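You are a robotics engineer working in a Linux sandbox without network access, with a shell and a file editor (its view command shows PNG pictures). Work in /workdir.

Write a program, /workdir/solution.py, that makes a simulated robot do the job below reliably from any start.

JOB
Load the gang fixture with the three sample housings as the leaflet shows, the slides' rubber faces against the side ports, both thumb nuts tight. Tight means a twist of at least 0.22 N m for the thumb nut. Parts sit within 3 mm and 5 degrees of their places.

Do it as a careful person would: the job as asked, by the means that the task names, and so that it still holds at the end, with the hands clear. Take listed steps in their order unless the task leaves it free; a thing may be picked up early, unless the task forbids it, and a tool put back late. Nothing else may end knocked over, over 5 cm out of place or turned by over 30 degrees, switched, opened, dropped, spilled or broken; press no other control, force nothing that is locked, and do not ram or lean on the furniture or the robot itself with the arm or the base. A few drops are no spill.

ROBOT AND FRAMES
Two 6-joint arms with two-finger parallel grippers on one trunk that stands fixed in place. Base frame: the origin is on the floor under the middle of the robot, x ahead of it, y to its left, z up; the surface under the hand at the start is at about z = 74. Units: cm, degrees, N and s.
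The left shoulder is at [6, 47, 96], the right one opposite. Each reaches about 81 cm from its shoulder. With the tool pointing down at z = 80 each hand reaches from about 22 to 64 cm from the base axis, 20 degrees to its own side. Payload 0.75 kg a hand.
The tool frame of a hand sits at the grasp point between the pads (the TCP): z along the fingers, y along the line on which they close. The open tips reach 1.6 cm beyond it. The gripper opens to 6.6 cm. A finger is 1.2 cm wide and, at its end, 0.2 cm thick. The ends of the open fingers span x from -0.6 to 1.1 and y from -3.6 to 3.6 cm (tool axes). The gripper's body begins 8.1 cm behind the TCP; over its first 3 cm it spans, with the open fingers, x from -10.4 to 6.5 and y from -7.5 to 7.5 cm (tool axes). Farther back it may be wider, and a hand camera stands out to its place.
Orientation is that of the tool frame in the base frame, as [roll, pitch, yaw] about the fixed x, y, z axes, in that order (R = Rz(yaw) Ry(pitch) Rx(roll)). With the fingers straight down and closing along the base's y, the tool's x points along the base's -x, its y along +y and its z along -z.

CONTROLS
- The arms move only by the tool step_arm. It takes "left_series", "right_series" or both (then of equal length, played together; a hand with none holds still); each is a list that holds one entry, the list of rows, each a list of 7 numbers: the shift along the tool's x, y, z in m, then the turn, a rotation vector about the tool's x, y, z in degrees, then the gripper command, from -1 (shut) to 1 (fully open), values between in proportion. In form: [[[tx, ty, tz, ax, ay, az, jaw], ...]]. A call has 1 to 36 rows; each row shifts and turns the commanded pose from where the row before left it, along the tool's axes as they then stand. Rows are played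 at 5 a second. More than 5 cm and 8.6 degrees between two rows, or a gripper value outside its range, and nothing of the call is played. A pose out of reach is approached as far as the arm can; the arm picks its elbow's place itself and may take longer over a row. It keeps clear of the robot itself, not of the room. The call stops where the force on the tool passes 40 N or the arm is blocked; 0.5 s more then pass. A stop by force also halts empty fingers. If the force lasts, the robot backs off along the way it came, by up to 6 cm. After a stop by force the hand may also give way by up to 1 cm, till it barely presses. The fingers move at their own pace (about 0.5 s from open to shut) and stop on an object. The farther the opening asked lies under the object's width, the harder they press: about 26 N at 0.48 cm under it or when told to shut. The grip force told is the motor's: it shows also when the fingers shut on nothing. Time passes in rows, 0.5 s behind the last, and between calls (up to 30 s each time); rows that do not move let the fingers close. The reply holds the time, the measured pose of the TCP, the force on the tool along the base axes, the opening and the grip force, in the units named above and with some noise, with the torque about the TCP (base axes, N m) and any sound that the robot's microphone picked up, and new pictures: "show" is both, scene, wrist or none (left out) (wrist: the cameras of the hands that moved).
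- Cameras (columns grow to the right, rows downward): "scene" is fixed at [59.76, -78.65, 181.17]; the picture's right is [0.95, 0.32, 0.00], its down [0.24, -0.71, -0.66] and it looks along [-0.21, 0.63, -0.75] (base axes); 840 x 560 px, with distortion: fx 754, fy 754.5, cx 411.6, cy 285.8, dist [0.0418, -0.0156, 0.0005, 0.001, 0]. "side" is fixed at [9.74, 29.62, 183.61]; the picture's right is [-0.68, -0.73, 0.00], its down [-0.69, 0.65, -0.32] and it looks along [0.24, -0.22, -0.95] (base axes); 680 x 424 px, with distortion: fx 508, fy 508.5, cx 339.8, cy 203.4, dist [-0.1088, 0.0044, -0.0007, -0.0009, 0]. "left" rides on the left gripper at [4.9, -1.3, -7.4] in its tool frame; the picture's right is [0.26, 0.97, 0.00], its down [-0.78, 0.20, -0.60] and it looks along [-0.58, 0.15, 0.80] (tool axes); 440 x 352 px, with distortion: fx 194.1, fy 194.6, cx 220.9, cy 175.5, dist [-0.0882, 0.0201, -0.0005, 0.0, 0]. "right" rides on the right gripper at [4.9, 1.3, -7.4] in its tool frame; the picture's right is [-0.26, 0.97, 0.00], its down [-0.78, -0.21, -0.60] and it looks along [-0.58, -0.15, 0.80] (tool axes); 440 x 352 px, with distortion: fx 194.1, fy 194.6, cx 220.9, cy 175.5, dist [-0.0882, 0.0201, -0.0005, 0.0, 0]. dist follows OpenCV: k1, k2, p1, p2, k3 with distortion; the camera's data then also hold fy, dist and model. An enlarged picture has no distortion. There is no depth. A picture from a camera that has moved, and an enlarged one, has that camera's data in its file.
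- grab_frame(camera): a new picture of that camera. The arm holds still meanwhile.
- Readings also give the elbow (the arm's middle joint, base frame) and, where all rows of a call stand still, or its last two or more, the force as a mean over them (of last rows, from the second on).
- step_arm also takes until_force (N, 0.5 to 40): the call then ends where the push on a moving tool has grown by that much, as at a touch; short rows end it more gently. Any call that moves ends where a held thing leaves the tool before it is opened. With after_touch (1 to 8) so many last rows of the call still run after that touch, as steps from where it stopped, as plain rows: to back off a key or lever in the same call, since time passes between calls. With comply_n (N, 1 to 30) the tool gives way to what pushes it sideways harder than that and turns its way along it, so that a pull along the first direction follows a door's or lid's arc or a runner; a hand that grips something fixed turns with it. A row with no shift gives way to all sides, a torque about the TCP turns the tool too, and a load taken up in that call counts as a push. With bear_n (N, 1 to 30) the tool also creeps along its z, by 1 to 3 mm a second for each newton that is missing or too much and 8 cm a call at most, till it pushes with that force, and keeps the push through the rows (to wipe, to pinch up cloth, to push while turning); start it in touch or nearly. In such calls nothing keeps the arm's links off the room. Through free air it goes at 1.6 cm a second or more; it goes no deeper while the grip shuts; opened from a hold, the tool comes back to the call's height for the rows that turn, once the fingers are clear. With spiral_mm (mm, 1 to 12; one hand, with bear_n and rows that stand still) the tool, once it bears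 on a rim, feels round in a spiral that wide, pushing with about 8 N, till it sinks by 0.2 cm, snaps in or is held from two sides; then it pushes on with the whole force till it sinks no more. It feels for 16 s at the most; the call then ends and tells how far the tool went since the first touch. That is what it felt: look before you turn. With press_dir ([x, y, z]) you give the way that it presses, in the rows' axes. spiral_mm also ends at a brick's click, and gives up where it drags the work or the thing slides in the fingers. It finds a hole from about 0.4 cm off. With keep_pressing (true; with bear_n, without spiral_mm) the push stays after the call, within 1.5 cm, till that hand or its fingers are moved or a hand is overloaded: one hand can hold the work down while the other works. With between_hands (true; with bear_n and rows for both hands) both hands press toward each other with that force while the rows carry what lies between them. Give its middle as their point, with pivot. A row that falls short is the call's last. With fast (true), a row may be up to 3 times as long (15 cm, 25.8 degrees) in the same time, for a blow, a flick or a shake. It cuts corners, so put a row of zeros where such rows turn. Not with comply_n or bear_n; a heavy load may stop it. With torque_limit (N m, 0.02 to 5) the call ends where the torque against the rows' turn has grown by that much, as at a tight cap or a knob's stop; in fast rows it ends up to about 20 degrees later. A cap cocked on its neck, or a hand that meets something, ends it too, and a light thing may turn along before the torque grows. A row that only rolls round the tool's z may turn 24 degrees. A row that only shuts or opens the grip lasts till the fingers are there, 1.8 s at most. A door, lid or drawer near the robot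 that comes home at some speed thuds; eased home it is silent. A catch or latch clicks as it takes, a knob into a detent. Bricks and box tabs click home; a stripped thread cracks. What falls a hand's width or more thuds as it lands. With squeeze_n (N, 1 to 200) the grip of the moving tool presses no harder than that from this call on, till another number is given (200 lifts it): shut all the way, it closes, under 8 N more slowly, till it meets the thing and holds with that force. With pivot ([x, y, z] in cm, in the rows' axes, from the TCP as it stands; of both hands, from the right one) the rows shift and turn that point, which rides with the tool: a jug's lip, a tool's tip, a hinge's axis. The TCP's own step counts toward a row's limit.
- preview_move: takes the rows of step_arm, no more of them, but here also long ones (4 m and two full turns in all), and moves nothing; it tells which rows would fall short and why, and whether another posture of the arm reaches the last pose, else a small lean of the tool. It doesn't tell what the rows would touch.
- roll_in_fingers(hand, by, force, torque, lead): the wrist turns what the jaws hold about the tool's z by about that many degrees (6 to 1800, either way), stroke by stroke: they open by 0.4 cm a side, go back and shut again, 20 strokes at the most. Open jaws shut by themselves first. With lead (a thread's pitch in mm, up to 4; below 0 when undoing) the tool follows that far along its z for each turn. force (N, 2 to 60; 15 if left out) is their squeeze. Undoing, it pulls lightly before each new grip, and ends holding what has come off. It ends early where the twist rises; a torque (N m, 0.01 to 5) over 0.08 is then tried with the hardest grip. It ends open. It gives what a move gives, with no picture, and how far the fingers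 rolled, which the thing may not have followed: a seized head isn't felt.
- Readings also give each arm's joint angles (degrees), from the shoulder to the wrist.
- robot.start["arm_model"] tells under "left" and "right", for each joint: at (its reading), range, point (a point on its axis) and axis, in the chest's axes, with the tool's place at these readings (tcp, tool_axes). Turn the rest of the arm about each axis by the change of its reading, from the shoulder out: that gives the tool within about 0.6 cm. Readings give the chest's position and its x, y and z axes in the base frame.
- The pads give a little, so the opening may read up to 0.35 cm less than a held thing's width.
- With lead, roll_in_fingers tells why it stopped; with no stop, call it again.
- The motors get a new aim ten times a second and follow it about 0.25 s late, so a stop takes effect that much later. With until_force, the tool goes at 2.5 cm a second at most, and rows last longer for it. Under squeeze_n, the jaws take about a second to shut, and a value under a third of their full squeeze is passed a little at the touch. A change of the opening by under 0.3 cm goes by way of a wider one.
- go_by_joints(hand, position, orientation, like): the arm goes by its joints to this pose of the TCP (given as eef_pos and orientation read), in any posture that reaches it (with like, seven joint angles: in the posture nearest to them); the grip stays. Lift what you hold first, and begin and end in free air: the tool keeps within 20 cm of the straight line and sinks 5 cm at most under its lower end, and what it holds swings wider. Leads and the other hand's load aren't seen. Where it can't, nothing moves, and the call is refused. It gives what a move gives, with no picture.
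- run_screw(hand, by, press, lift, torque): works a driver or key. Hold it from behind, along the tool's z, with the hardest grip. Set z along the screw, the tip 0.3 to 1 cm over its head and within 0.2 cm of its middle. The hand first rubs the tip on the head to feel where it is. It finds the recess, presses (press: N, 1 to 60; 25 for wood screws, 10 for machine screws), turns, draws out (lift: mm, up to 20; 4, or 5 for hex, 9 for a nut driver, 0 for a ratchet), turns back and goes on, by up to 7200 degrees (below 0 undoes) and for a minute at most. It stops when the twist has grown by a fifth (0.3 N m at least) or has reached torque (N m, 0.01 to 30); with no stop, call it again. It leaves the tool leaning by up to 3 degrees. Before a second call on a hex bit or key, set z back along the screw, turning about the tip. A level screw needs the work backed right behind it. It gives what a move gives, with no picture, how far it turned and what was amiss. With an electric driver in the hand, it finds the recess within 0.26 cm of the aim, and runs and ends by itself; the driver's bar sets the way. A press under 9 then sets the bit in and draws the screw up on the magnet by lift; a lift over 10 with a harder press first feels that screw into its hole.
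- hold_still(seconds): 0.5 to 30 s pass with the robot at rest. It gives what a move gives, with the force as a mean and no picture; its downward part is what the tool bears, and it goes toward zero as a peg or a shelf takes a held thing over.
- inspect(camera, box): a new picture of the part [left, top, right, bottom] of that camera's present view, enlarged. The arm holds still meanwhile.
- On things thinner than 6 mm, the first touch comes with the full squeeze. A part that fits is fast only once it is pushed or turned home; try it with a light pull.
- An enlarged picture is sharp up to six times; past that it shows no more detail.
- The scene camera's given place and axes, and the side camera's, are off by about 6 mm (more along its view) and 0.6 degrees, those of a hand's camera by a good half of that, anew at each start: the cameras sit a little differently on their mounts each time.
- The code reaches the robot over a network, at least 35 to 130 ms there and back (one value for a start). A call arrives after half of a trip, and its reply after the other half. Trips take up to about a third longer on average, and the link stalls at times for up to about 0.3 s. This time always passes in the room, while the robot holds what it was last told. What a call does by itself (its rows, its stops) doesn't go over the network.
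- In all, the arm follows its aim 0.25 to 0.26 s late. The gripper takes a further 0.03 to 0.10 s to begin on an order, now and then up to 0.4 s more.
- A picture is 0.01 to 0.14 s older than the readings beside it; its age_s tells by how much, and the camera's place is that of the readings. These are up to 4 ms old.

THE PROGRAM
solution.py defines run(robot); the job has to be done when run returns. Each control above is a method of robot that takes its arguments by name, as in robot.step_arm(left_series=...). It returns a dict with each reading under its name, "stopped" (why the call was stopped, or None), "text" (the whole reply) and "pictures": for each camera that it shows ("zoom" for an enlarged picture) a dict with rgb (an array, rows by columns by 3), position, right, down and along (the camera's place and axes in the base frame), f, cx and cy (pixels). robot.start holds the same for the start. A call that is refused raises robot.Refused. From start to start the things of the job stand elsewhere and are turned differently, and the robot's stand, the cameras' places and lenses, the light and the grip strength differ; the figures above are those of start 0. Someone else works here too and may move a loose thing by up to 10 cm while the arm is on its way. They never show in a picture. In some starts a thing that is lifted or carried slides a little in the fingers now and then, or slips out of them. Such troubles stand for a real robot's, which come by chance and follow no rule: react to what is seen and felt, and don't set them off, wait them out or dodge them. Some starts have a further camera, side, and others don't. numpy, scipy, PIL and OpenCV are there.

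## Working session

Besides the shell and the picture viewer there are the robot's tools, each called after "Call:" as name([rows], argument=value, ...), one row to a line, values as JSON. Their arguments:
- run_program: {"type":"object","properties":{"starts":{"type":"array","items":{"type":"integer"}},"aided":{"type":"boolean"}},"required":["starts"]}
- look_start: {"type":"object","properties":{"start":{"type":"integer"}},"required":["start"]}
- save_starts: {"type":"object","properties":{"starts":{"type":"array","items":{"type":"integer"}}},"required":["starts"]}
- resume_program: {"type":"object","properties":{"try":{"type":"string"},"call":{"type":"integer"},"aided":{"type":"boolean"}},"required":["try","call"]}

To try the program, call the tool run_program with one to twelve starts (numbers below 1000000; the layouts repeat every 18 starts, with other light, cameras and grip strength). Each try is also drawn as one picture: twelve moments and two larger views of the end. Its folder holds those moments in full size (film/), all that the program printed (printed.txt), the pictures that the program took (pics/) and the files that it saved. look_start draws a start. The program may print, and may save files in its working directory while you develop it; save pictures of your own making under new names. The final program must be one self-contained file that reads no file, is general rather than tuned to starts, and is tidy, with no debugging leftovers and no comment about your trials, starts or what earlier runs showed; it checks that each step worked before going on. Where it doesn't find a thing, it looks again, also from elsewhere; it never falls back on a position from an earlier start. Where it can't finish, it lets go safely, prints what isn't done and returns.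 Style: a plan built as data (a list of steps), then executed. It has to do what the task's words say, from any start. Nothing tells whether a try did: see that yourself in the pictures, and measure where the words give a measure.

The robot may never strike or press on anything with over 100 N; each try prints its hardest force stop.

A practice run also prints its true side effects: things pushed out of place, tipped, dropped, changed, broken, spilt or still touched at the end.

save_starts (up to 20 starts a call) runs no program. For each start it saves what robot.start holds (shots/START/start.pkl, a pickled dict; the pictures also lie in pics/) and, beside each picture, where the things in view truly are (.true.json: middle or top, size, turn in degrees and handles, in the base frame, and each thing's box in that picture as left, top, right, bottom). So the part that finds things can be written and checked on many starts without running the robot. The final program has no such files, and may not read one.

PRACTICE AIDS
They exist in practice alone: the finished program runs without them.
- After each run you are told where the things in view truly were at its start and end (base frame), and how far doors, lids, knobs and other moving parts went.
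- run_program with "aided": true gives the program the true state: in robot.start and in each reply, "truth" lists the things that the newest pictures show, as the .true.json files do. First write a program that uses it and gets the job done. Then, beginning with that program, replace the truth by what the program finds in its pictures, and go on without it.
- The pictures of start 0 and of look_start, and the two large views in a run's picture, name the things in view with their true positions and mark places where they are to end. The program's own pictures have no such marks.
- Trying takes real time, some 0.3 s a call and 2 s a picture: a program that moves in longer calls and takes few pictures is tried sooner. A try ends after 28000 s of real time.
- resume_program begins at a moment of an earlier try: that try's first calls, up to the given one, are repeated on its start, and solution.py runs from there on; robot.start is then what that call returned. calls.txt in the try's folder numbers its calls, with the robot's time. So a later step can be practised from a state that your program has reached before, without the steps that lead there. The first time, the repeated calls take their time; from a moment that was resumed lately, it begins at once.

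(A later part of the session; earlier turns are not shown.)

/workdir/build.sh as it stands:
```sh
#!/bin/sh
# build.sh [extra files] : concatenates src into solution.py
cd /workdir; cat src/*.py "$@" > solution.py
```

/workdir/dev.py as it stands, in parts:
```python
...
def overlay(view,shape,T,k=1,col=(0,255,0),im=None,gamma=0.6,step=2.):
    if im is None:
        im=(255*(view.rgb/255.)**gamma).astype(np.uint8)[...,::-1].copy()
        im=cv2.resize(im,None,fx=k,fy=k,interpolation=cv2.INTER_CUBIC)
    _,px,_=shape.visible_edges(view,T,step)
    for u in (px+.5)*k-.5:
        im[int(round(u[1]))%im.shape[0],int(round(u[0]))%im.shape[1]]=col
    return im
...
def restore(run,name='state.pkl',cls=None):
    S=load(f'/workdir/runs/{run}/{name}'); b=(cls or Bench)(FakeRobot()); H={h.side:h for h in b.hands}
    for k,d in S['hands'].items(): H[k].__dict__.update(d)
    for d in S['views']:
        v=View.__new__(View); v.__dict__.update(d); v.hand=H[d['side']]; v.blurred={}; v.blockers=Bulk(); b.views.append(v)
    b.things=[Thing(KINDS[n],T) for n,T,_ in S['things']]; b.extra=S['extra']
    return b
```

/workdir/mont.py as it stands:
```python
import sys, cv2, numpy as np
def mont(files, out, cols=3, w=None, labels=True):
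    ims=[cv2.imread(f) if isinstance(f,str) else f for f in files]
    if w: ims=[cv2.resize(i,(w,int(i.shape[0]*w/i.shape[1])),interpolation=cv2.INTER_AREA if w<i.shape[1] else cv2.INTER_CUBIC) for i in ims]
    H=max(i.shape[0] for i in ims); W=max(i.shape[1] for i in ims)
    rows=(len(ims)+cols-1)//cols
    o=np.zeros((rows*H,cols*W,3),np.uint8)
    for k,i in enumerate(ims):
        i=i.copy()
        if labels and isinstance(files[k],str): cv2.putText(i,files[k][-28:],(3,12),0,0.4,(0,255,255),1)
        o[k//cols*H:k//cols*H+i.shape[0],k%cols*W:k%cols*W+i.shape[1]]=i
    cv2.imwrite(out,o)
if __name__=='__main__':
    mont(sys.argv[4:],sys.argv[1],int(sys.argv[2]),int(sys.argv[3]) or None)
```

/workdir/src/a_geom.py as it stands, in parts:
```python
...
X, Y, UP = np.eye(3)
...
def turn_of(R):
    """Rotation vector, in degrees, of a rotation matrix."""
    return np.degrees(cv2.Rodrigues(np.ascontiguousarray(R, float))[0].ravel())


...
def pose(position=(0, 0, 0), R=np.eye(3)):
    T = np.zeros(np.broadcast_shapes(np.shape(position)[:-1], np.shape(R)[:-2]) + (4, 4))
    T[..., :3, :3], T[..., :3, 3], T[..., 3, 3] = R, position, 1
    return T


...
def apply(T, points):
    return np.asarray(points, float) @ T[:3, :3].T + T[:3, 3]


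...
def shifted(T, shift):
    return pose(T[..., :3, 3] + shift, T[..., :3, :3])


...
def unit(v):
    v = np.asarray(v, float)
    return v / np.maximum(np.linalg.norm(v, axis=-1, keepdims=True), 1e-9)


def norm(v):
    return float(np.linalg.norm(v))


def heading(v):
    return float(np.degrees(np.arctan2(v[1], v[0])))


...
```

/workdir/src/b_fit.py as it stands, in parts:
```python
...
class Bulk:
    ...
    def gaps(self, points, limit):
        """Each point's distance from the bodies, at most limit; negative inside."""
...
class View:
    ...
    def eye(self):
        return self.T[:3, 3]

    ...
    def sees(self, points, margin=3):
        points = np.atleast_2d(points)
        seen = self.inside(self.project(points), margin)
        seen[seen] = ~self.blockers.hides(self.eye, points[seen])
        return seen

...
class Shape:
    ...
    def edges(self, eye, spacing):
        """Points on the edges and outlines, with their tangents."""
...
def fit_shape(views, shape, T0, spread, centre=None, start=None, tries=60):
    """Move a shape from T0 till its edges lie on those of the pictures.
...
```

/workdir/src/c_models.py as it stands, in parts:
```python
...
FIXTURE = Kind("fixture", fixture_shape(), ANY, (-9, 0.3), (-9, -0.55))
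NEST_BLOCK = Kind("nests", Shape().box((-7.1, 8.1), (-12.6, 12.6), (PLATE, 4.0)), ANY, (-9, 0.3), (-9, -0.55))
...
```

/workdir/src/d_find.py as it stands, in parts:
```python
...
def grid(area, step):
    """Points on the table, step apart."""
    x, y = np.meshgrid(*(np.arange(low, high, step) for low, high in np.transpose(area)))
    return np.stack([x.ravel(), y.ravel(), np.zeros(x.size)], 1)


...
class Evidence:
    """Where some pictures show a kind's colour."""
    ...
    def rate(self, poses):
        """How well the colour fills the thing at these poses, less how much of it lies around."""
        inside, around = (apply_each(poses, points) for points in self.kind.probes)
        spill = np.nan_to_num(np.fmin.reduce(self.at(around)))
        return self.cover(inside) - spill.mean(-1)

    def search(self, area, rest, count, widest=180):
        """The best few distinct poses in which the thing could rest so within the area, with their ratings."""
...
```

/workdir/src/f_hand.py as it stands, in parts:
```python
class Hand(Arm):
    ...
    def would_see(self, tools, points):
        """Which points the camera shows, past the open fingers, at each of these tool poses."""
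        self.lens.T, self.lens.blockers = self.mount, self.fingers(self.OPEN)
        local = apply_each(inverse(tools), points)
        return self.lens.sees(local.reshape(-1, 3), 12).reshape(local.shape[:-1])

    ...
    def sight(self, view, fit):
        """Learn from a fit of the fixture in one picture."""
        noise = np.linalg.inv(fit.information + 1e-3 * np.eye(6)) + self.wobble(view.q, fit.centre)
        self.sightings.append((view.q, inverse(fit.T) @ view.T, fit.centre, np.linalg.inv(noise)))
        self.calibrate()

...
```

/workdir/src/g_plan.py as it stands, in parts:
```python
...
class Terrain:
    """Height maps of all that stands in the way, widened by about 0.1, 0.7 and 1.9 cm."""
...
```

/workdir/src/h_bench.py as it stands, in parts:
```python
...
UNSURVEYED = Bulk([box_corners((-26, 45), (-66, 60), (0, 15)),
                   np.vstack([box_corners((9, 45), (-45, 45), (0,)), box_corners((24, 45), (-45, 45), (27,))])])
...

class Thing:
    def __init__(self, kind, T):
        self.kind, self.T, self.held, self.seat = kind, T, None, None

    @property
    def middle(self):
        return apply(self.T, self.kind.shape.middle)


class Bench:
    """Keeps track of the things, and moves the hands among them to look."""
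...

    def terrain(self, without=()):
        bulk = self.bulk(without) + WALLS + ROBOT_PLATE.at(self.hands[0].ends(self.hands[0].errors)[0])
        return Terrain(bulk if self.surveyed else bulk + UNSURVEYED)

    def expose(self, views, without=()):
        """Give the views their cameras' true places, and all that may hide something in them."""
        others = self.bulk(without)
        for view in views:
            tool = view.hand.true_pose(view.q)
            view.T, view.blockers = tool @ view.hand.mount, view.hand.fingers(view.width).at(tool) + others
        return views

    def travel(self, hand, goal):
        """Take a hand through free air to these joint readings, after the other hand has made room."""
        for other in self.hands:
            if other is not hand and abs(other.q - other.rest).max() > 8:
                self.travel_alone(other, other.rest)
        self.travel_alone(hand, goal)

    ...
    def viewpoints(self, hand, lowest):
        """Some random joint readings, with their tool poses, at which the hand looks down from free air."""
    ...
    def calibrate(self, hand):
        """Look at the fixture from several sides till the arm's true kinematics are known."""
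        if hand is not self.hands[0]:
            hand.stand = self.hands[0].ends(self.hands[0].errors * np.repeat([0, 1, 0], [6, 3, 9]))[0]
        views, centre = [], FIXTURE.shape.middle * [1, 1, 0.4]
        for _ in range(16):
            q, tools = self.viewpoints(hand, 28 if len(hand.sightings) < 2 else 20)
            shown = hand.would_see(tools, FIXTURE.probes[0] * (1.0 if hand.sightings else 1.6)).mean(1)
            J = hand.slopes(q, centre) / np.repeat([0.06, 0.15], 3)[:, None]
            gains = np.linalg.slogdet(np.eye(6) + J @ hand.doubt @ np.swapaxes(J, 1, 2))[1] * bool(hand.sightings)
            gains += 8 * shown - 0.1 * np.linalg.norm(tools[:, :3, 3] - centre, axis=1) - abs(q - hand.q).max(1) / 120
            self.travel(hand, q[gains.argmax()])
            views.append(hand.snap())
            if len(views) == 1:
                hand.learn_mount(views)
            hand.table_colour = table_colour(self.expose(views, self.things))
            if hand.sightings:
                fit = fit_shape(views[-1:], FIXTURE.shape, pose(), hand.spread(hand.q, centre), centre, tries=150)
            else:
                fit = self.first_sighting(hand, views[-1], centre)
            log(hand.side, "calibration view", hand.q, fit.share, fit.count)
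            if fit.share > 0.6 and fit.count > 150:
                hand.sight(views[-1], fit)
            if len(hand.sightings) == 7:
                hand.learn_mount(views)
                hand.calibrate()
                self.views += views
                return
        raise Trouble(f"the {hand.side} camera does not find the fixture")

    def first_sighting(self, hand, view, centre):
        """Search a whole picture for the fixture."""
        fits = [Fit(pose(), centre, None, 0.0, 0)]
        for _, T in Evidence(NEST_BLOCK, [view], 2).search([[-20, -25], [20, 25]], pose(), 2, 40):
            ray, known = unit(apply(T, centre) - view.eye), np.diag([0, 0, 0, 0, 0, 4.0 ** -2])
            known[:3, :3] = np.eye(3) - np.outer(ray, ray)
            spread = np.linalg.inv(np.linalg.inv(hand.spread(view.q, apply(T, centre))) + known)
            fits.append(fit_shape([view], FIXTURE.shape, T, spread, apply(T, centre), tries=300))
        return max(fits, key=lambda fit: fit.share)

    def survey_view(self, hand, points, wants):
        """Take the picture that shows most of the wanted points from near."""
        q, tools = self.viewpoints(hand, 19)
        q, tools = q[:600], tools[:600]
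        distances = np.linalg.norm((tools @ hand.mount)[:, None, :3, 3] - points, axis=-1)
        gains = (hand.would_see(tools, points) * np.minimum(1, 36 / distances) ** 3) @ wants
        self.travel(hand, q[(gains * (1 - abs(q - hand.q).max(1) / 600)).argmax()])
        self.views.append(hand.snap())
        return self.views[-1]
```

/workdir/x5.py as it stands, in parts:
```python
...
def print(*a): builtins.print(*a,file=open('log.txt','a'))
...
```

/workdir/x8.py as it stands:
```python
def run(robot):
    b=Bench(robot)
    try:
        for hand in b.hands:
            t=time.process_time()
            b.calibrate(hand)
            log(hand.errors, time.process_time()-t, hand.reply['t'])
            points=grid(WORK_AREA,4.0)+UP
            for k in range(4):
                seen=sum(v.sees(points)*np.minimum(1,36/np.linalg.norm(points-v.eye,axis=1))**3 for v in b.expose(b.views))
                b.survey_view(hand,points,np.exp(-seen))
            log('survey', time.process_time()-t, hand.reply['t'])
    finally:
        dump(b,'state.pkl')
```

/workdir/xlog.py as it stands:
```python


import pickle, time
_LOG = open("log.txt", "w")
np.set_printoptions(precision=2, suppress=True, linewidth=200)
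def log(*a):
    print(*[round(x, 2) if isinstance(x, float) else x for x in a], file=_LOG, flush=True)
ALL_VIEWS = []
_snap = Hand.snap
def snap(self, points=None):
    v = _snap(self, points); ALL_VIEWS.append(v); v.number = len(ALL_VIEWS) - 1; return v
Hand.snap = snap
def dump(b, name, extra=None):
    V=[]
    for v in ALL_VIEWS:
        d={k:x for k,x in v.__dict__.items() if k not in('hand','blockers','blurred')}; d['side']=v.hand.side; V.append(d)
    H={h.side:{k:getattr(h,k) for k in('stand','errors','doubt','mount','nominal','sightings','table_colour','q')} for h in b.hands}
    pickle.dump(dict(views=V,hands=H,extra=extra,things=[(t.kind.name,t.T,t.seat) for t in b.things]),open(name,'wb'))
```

View /workdir/tmp/a.png

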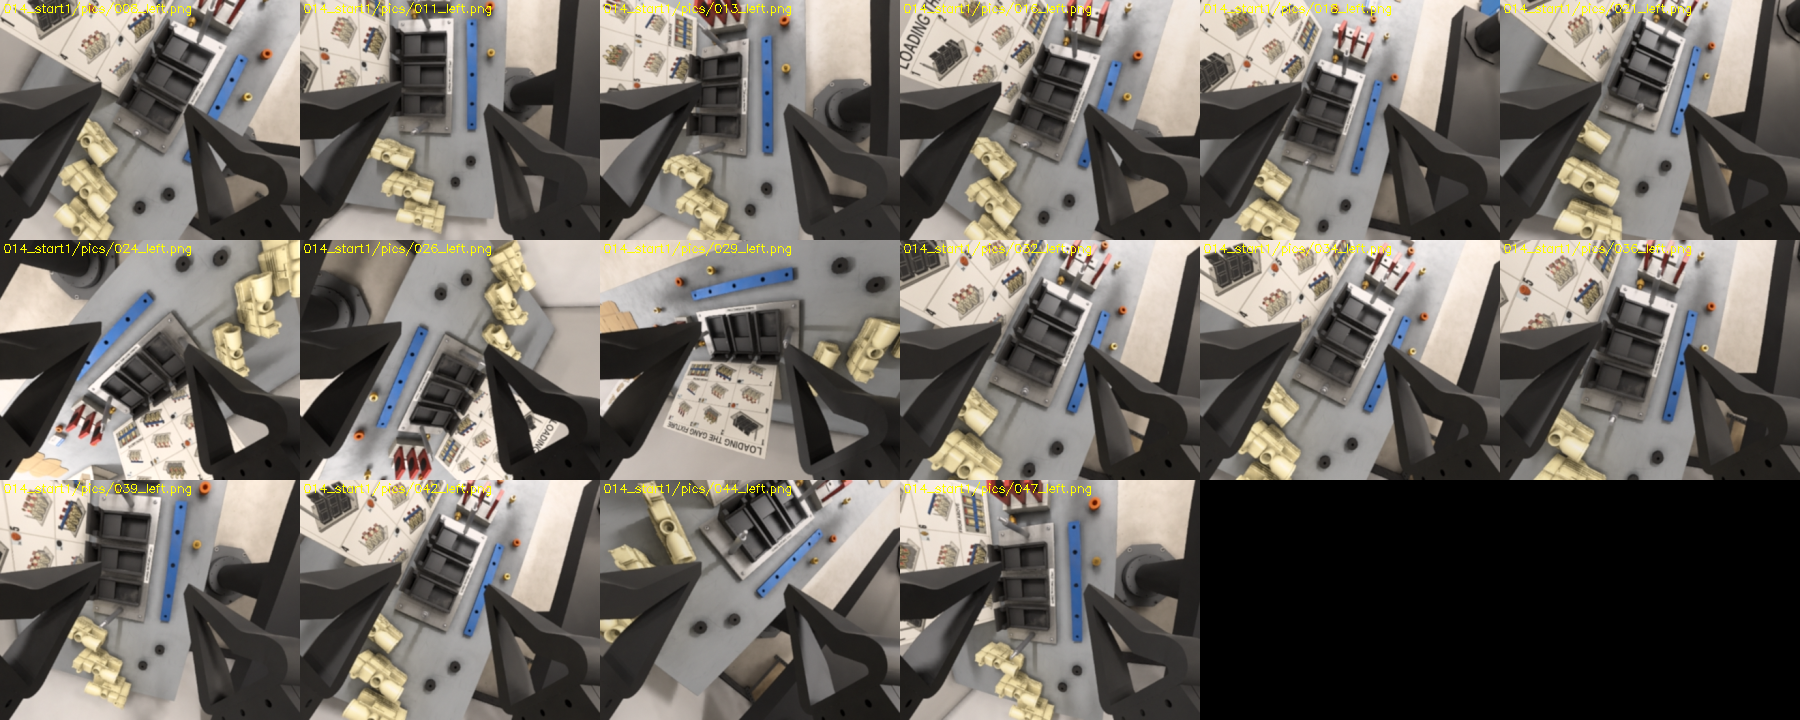

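```bash
cd /workdir && cat > t19.py <<'E'
from dev import *
b=restore('014_start1'); h=b.hands[0]; b.expose(b.views,b.things); ims=[]
for v in b.views[:8]:
    E=Evidence(NEST_BLOCK,[v],2); r,T=E.search([[-20,-25],[20,25]],pose(),1,40)[0]
    t=time.time(); f=b.first_sighting(h,v,np.array([0,0,3.])); print(round(r,2),T[:3,3],round(heading(T[:3,0])),round(f.share,2),f.T[:3,3],turn_of(f.T[:3,:3]),round(time.time()-t,1))
    im=overlay(v,NEST_BLOCK.shape,T,col=(0,0,255)); ims.append(overlay(v,FIXTURE.shape,f.T,im=im))
mont(ims,'tmp/a.png',4)
E
python t19.py
```

```text
0.4 [ 8.96 -4.49  0.  ] 8 0.37 [ 8.51 -6.08 -0.58] [ 1.45 -0.06  5.76] 0.8
0.42 [ 7.1  -2.83  0.  ] 13 0.33 [ 7.57 -2.91 -2.42] [ 1.67  1.73 12.11] 0.8
0.45 [ 5.82 -4.12  0.  ] 1 0.45 [ 8.22 -5.84 -1.37] [-0.94  0.13  1.36] 0.6
0.36 [ 8.47 -4.36  0.  ] 11 0.41 [ 7.9  -6.39 -0.26] [ 1.62 -1.48  7.24] 0.7
0.45 [ 8.63 -5.6   0.  ] 11 0.44 [ 8.69 -7.22  2.35] [-1.95 -2.78  8.25] 0.6
0.41 [11.53 -6.11  0.  ] 29 0.45 [  7.89 -22.46   2.39] [-2.25  1.24 -1.43] 0.8
0.43 [ 8.19 -4.2   0.  ] 14 0.36 [ 8.33 -5.59 -1.51] [ 1.91  1.06 11.44] 0.7
0.34 [12.94 -3.92  0.  ] -33 0.34 [12.94 -5.41 -0.41] [ -0.31   0.69 -33.96] 0.9
```

View /workdir/tmp/a.png

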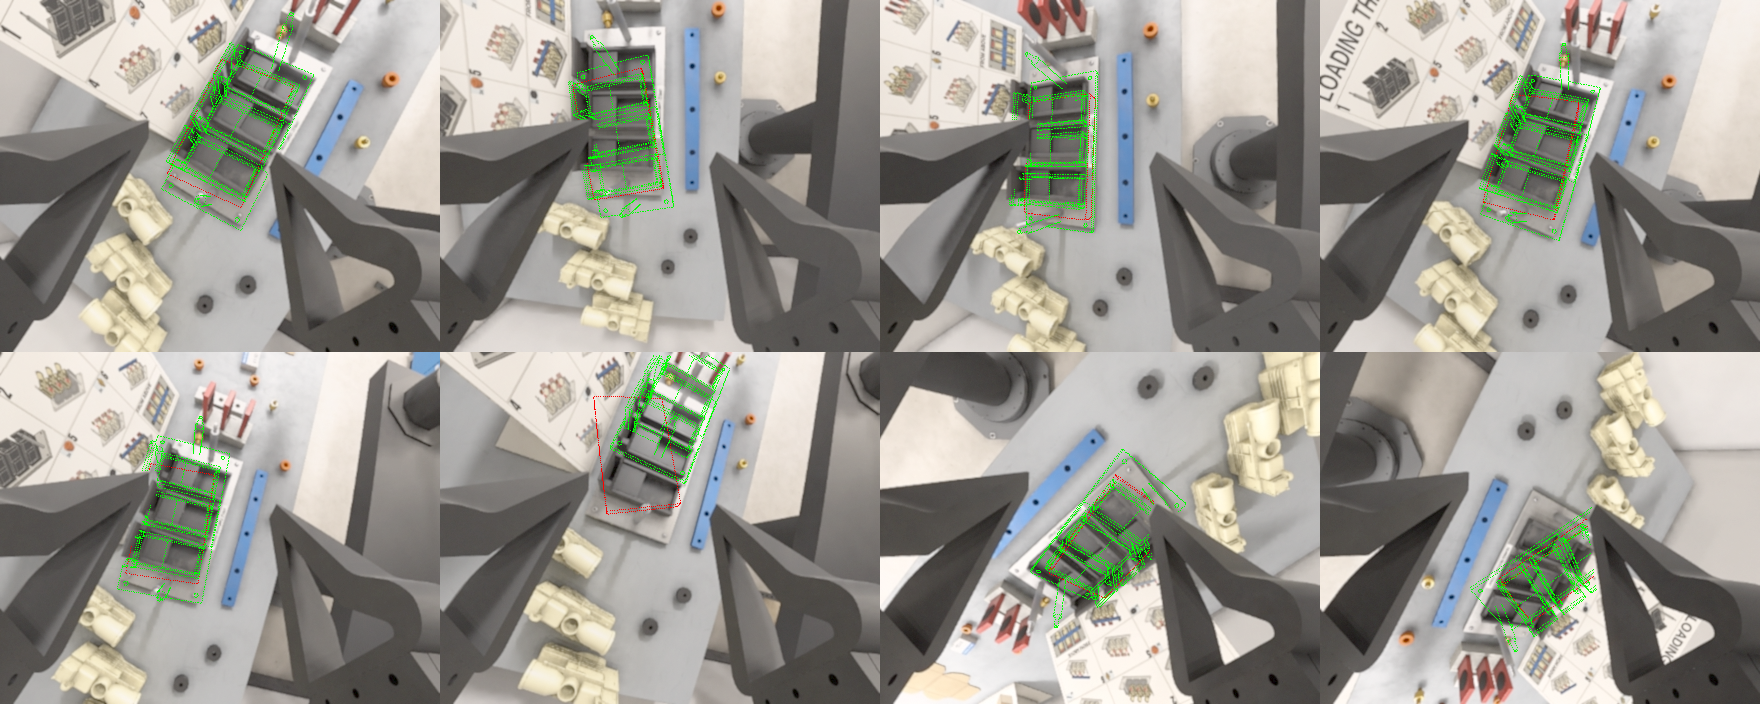

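```bash
cd /workdir && cat > t19.py <<'E'
from dev import *
b=restore('014_start1'); h=b.hands[0]; b.expose(b.views,b.things); ims=[]; c=np.array([0,0,3.])
for v in b.views:
    E=Evidence(NEST_BLOCK,[v],2)
    seeds=grid([[-20,-25],[20,25]],1.0); r=E.rate(pose(seeds)); T=pose(seeds[r.argmax()]); out=[]
    for lat,along,tries,step in ((.6,1.5,100,2.0),(1.0,2.0,200,3.0)):
        t=time.time(); fits=[]
        ray=unit(apply(T,c)-v.eye); S=np.diag([0,0,0,2,2,2.5])**2; S[:3,:3]=lat**2*np.eye(3)+along**2*np.outer(ray,ray)
        for d in grid([[-step,-step],[step+.1,step+.1]],step):
            fits.append(fit_shape([v],FIXTURE.shape,shifted(T,d),S,apply(T,c),tries=tries))
        f=max(fits,key=lambda f:f.share); out+=[np.sort([f.share for f in fits])[-4:],f.T[:3,3],round(time.time()-t,1)]
    print(round(r.max(),2),T[:3,3],*out,turn_of(f.T[:3,:3]))
E
python t19.py
```

```text
0.35 [11. -5.  0.] [0.37 0.39 0.41 0.55] [ 7.77 -7.36  2.49] 1.2 [0.4  0.63 0.63 0.64] [ 7.52 -7.87  1.37] 2.2 [-2.02 -0.46  1.12]
0.37 [12. -5.  0.] [0.36 0.39 0.4  0.4 ] [14.26 -6.99  1.29] 1.1 [0.41 0.42 0.54 0.68] [ 7.07 -8.1   1.14] 2.4 [-1.48 -0.26  0.96]
0.44 [ 6. -5.  0.] [0.43 0.44 0.66 0.66] [ 6.86 -7.54  1.11] 1.8 [0.66 0.66 0.66 0.67] [ 6.86 -7.54  1.11] 2.6 [-1.29  0.25  1.44]
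0.32 [10. -5.  0.] [0.43 0.46 0.47 0.66] [ 7.19 -7.79  1.24] 1.7 [0.41 0.5  0.67 0.67] [ 7.19 -7.79  1.25] 1.9 [-1.87  0.23  1.31]
0.4 [ 8. -5.  0.] [0.43 0.5  0.62 0.63] [ 7.15 -8.06  1.1 ] 1.1 [0.48 0.49 0.62 0.63] [ 7.15 -8.06  1.11] 2.0 [-1.8   0.25  0.81]
0.32 [10. -4.  0.] [0.42 0.42 0.43 0.49] [ 7.58 -6.12  0.71] 2.0 [0.43 0.49 0.63 0.63] [ 7.71 -7.76  1.55] 1.8 [-1.88 -0.37  1.09]
0.34 [10.  0.  0.] [0.4  0.43 0.48 0.48] [6.7  1.41 0.96] 1.2 [0.41 0.43 0.47 0.48] [6.6  1.44 1.09] 2.2 [-0.69  0.5   1.07]
0.33 [13. -6.  0.] [0.41 0.44 0.44 0.45] [11.62 -7.57  0.67] 1.1 [0.42 0.43 0.52 0.66] [ 6.53 -7.68  0.77] 1.9 [-0.43 -0.34  0.8 ]
0.37 [11. -4.  0.] [0.36 0.37 0.43 0.49] [ 6.95 -5.54  1.32] 1.0 [0.45 0.49 0.51 0.68] [ 6.96 -7.84  1.32] 1.7 [-1.04 -0.45  0.89]
0.38 [11. -4.  0.] [0.38 0.42 0.42 0.45] [ 9.04 -6.98  1.31] 1.8 [0.42 0.44 0.45 0.66] [ 7.48 -7.65  1.23] 3.6 [-1.95 -0.18  1.16]
0.38 [12. -4.  0.] [0.33 0.34 0.35 0.37] [10.14 -6.49 -1.02] 1.2 [0.38 0.47 0.5  0.64] [ 7.48 -7.81  1.33] 2.5 [-1.88 -0.3   1.08]
0.4 [ 8. -5.  0.] [0.46 0.47 0.64 0.64] [ 7.23 -7.78  1.08] 1.1 [0.48 0.64 0.64 0.64] [ 7.23 -7.78  1.07] 1.8 [-1.76 -0.14  0.95]
0.4 [12. -5.  0.] [0.37 0.38 0.43 0.44] [14.2  -7.93  0.72] 0.9 [0.43 0.44 0.48 0.71] [ 6.95 -8.04  0.83] 1.5 [-1.57 -0.2   0.79]
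0.37 [12. -5.  0.] [0.36 0.39 0.4  0.46] [ 9.32 -7.92  1.45] 0.9 [0.42 0.45 0.45 0.63] [ 7.52 -7.89  1.53] 1.6 [-1.42  0.38  0.48]
0.31 [11. -5.  0.] [0.39 0.39 0.42 0.51] [ 8.2  -6.54  1.87] 1.0 [0.59 0.61 0.61 0.61] [ 8.14 -7.48  1.61] 2.0 [-1.88 -0.19  1.42]
0.38 [ 6. -8.  0.] [0.51 0.69 0.69 0.69] [ 6.78 -8.15  0.69] 1.5 [0.52 0.69 0.7  0.7 ] [ 6.78 -8.16  0.69] 1.9 [-1.79  0.04  0.78]
```

```bash
cd /workdir && python - <<'E'
s=open('/workdir/src/h_bench.py').read()
a=s.index("    def first_sighting"); b=s.index("    def survey_view")
s=s[:a]+'''    def first_sighting(self, view, centre):
        """Search a whole picture for the fixture: roughly by its dark nests, then by its edges."""
        places = grid([[-20, -25], [20, 25]], 1.0)
        place = places[Evidence(NEST_BLOCK, [view], 2).rate(pose(places)).argmax()]
        ray, spread = unit(place + centre - view.eye), np.diag([1, 1, 1, 2, 2, 3.0]) ** 2
        spread[:3, :3] += 4 * np.outer(ray, ray)
        fits = [fit_shape([view], FIXTURE.shape, pose(start), spread, start + centre, tries=200)
                for start in place + grid([[-6, -7.5], [7, 8]], 3.0)]
        return max(fits, key=lambda fit: fit.share * (fit.count > 150))

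'''+s[b:]
s=s.replace("self.first_sighting(hand, views[-1], centre)","self.first_sighting(views[-1], centre)")
s=s.replace('''            if fit.share > 0.6 and fit.count > 150:
                hand.sight(views[-1], fit)
''','''            if fit.share > 0.55 and fit.count > 150:
                hand.sight(views[-1], fit)
                failures = 0
            elif (failures := failures + 1) % 3 == 0:
                hand.sightings = []
                hand.calibrate()
''').replace("views, centre = [], FIXTURE.shape.middle * [1, 1, 0.4]","views, failures, centre = [], 0, 3 * UP").replace("for _ in range(16):","for _ in range(24):")
open('/workdir/src/h_bench.py','w').write(s)
E
cat > t19.py <<'E'
from dev import *
b=restore('014_start1'); h=b.hands[0]; b.expose(b.views,b.things); c=np.array([0,0,3.])
for v in b.views[:8]:
    t=time.time(); f=b.first_sighting(v,c); print(round(f.share,2),f.T[:3,3],round(time.time()-t,1))
E
python t19.py; ./build.sh xlog.py x8.py
```

```text
0.64 [ 7.52 -7.87  1.36] 10.2
0.69 [ 7.07 -8.1   1.14] 6.4
0.67 [ 6.88 -7.54  1.1 ] 6.0
0.67 [ 7.19 -7.79  1.26] 6.6
0.63 [ 7.15 -8.06  1.11] 6.2
0.63 [ 7.71 -7.77  1.55] 5.9
0.68 [ 6.9  -7.62  0.96] 5.8
0.67 [ 6.5  -7.69  0.77] 4.6
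```

Call:
run_program(starts=[1], aided=true)

```text
start 1: the program ran to its end; ended at 127 s after 51 calls; force stops 0; side effects: none; picture: runs/015_start1/film.png
truly, at the start (base frame, cm): sample housing middle [67.3, 25.6, 79.2], turned -16.0 degrees; blanking slide middle [50.9, -24.2, 79.9], turned -95.0 degrees; sealing sleeve middle [52.3, -43.2, 74.9], turned 135.0 degrees; test nipple middle [36.7, -5.9, 75.8], turned -167.0 degrees; sample housing middle [60.9, 36.8, 79.2], turned -13.0 degrees; blanking slide middle [55.7, -24.6, 79.9], turned -95.0 degrees; sealing sleeve middle [68.7, -41.8, 74.9], turned 145.0 degrees; test nipple middle [44.9, -36.7, 75.8], turned 54.0 degrees; sample housing middle [57.0, 46.8, 79.2], turned 174.0 degrees; blanking slide middle [60.5, -25.0, 79.9], turned -95.0 degrees; sealing sleeve middle [37.2, -20.3, 74.9], turned -130.0 degrees; test nipple middle [60.8, -19.0, 75.1], turned 9.0 degrees; clamp bar middle [42.0, 0.4, 74.6], turned -88.0 degrees; thumb nut middle [41.3, 28.0, 74.9], turned -116.0 degrees; thumb nut middle [46.1, 35.9, 74.9], turned -27.0 degrees; slide holder middle [55.7, -24.6, 75.5], turned -95.0 degrees
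truly, at the end (base frame, cm): sample housing middle [67.3, 25.6, 79.2], turned -16.0 degrees; blanking slide middle [50.9, -24.2, 79.9], turned -95.0 degrees; sealing sleeve middle [52.3, -43.2, 74.9], turned 135.0 degrees; test nipple middle [36.7, -5.9, 75.8], turned -167.0 degrees; sample housing middle [60.9, 36.8, 79.2], turned -13.0 degrees; blanking slide middle [55.7, -24.6, 79.9], turned -95.0 degrees; sealing sleeve middle [68.7, -41.8, 74.9], turned 145.0 degrees; test nipple middle [44.9, -36.7, 75.8], turned 54.0 degrees; sample housing middle [57.0, 46.8, 79.2], turned 174.0 degrees; blanking slide middle [60.5, -25.0, 79.9], turned -95.0 degrees; sealing sleeve middle [37.2, -20.3, 74.9], turned -130.0 degrees; test nipple middle [60.8, -19.0, 75.1], turned 9.0 degrees; clamp bar middle [42.0, 0.4, 74.6], turned -88.0 degrees; thumb nut middle [41.3, 28.0, 74.9], turned -116.0 degrees; thumb nut middle [46.1, 35.9, 74.9], turned -27.0 degrees; leaflet middle [78.8, -8.7, 87.3], turned -87.0 degrees
truly, parts that move: brown mailer left inner wall turns from 90 (shut) to 0 (open) degrees: 0 at the start, 0 to 0 on the way, 0 at the end
```

```bash
cd /workdir && cat runs/015_start1/log.txt; python mont.py tmp/a.png 6 300 $(ls runs/015_start1/pics/*.png | tail -n +7)
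```

```text
left calibration view [ -31.08   20.12   75.9   -20.03   45.26 -127.2 ] 0.64 834
left calibration view [-61.01  41.64  44.86  42.23 110.19  35.65] 0.67 840
left calibration view [  6.66  26.31  67.54 -40.99  98.69  27.1 ] 0.63 498
left calibration view [-53.35   1.65 119.56  53.6   34.82  21.88] 0.66 756
left calibration view [-56.33  41.42  60.11  48.87  70.79 115.88] 0.75 1203
left calibration view [-72.37  36.02  61.76  46.57  87.79 109.96] 0.7 1131
left calibration view [-19.06  24.47  86.39 -45.25  54.12  13.22] 0.67 977
[-0.06  0.07  0.12  1.06  1.1   0.72 -6.58  6.75 -0.22 -0.15  0.15 -0.08 -0.12  0.11  0.16 -0.2  -0.3   0.02] 10.54 50.4
survey 12.76 61.9
right calibration view [ 47.11  20.52  80.77 -34.66  42.71 -91.14] 0.73 867
right calibration view [-11.6   15.89  73.58  46.14  98.13  24.58] 0.67 563
right calibration view [ 65.32  52.44  34.45 -23.98  67.1  124.17] 0.78 1071
right calibration view [ 15.66  52.19  32.84  43.36  79.07 128.63] 0.78 1025
right calibration view [ 58.79  50.36  36.57 -40.99  99.97 -49.5 ] 0.73 1067
right calibration view [ 12.68  18.68  99.14  47.56  85.68 -34.72] 0.72 657
right calibration view [ 52.75  12.22 104.54 -14.47  23.8   89.3 ] 0.81 1097
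[-0.05 -0.73  0.84  0.43 -0.59 -0.88 -0.29  0.2   0.08  0.02  0.39 -0.07 -0.    0.1  -0.08  0.32  0.09 -0.02] 10.03 114.1
survey 12.21 126.9
```

View /workdir/tmp/a.png

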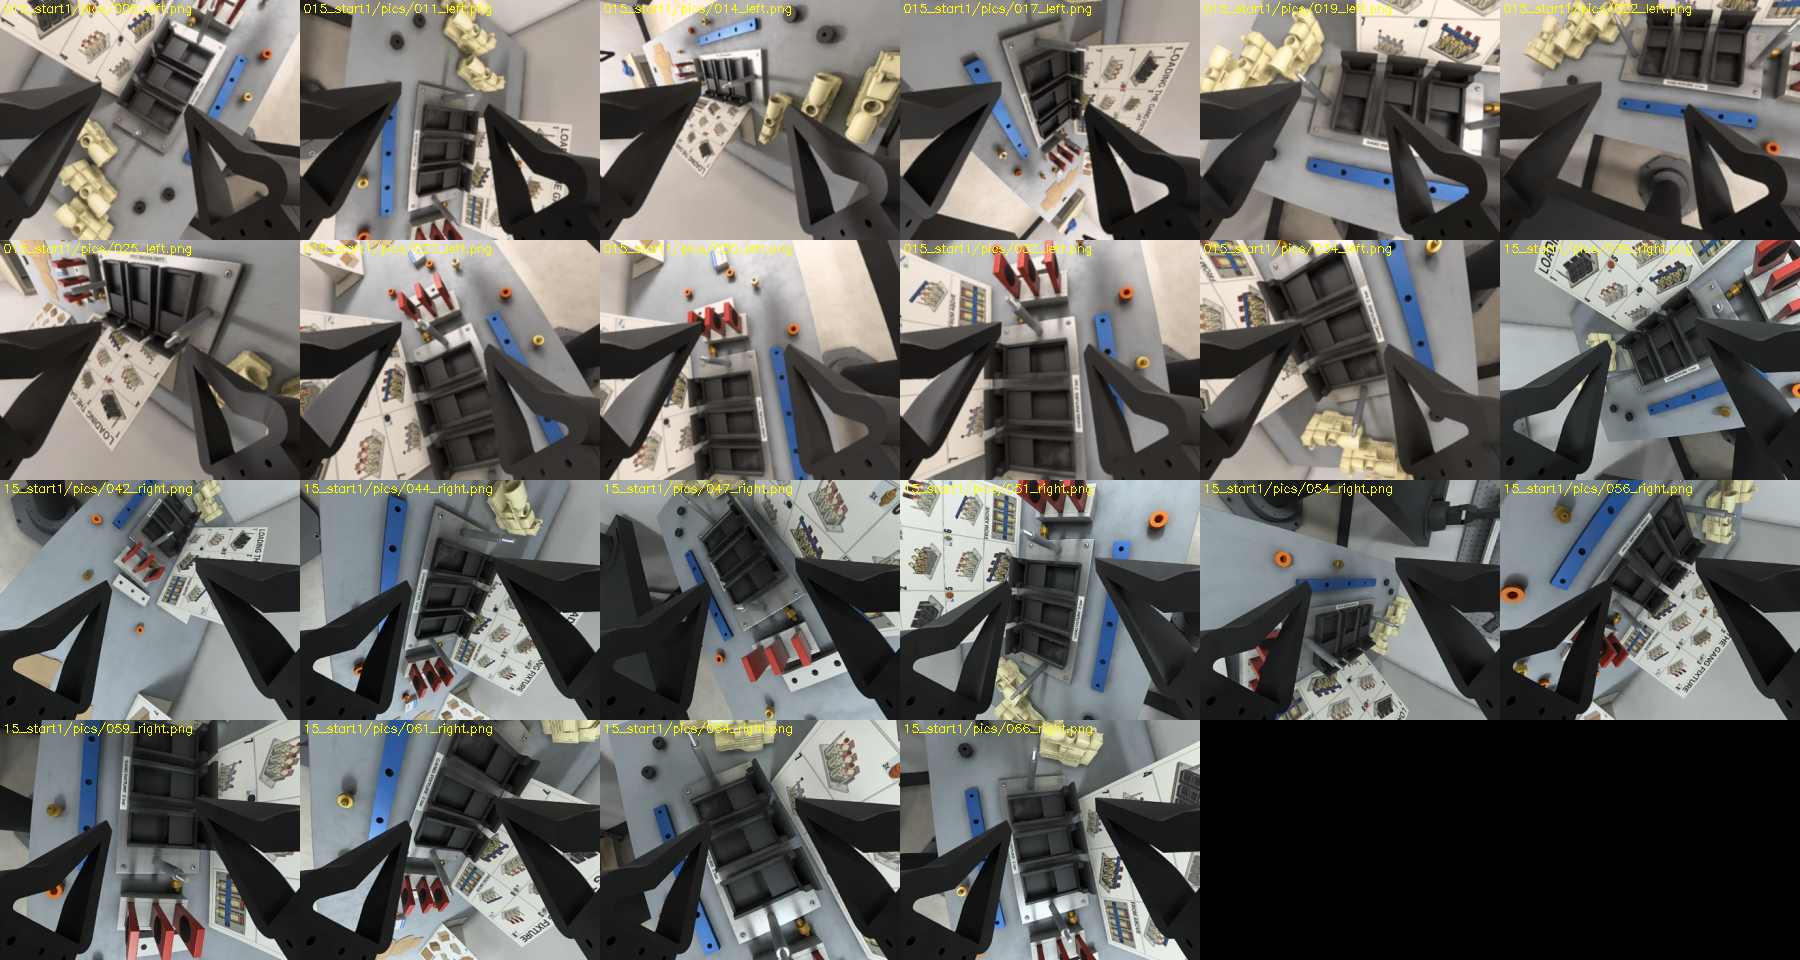

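```bash
cd /workdir && python - <<'E'
s=open('/workdir/src/h_bench.py').read()
a=s.index("    def survey_view")
s=s[:a]+'''    def scan(self, hand, area, count, earlier=()):
        """Take pictures of an area of the table, each of what the ones before have shown least."""
        points = grid(area, max(1.5, np.ptp(area, axis=0).max() / 18))
        points = (points + UP)[self.terrain(unknown=False).gaps(pose(points), UP[None], 0)[0] > -0.5]
        views, tried = list(earlier), np.zeros(len(points))
        for _ in range(count):
            seen = sum(view.sees(points) * nearness(view.eye, points) for view in self.expose(views))
            q, tools = (part[:600] for part in self.viewpoints(hand, 19))
            shown = hand.would_see(tools, points) * nearness((tools @ hand.mount)[:, None, :3, 3], points)
            best = (shown @ np.exp(-seen - tried) * (1 - abs(q - hand.q).max(1) / 600)).argmax()
            self.travel(hand, q[best])
            views.append(hand.snap())
            tried += shown[best] / 2
        return views[len(earlier):]
'''
s=s.replace("def terrain(self, without=()):","def terrain(self, without=(), unknown=True):").replace("Terrain(bulk if self.surveyed else bulk + UNSURVEYED)","Terrain(bulk + UNSURVEYED if unknown and not self.surveyed else bulk)")
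s=s.replace("class Thing:",'''def nearness(eye, points):
    return np.minimum(1, 34 / np.linalg.norm(points - eye, axis=-1)) ** 3


class Thing:''')
open('/workdir/src/h_bench.py','w').write(s)
E
cat > x8.py <<'E'
def run(robot):
    b=Bench(robot)
    try:
        for hand,area in zip(b.hands,([[-24,-10],[24,48]],[[-24,-50],[24,5]])):
            t=time.process_time()
            b.calibrate(hand)
            log(hand.errors, time.process_time()-t, hand.reply['t'])
            b.views+=b.scan(hand,np.array(area,float),4,b.views)
            log('survey', time.process_time()-t, hand.reply['t'])
    finally:
        dump(b,'state.pkl')
E
./build.sh xlog.py x8.py
```

```text
(no output)
```

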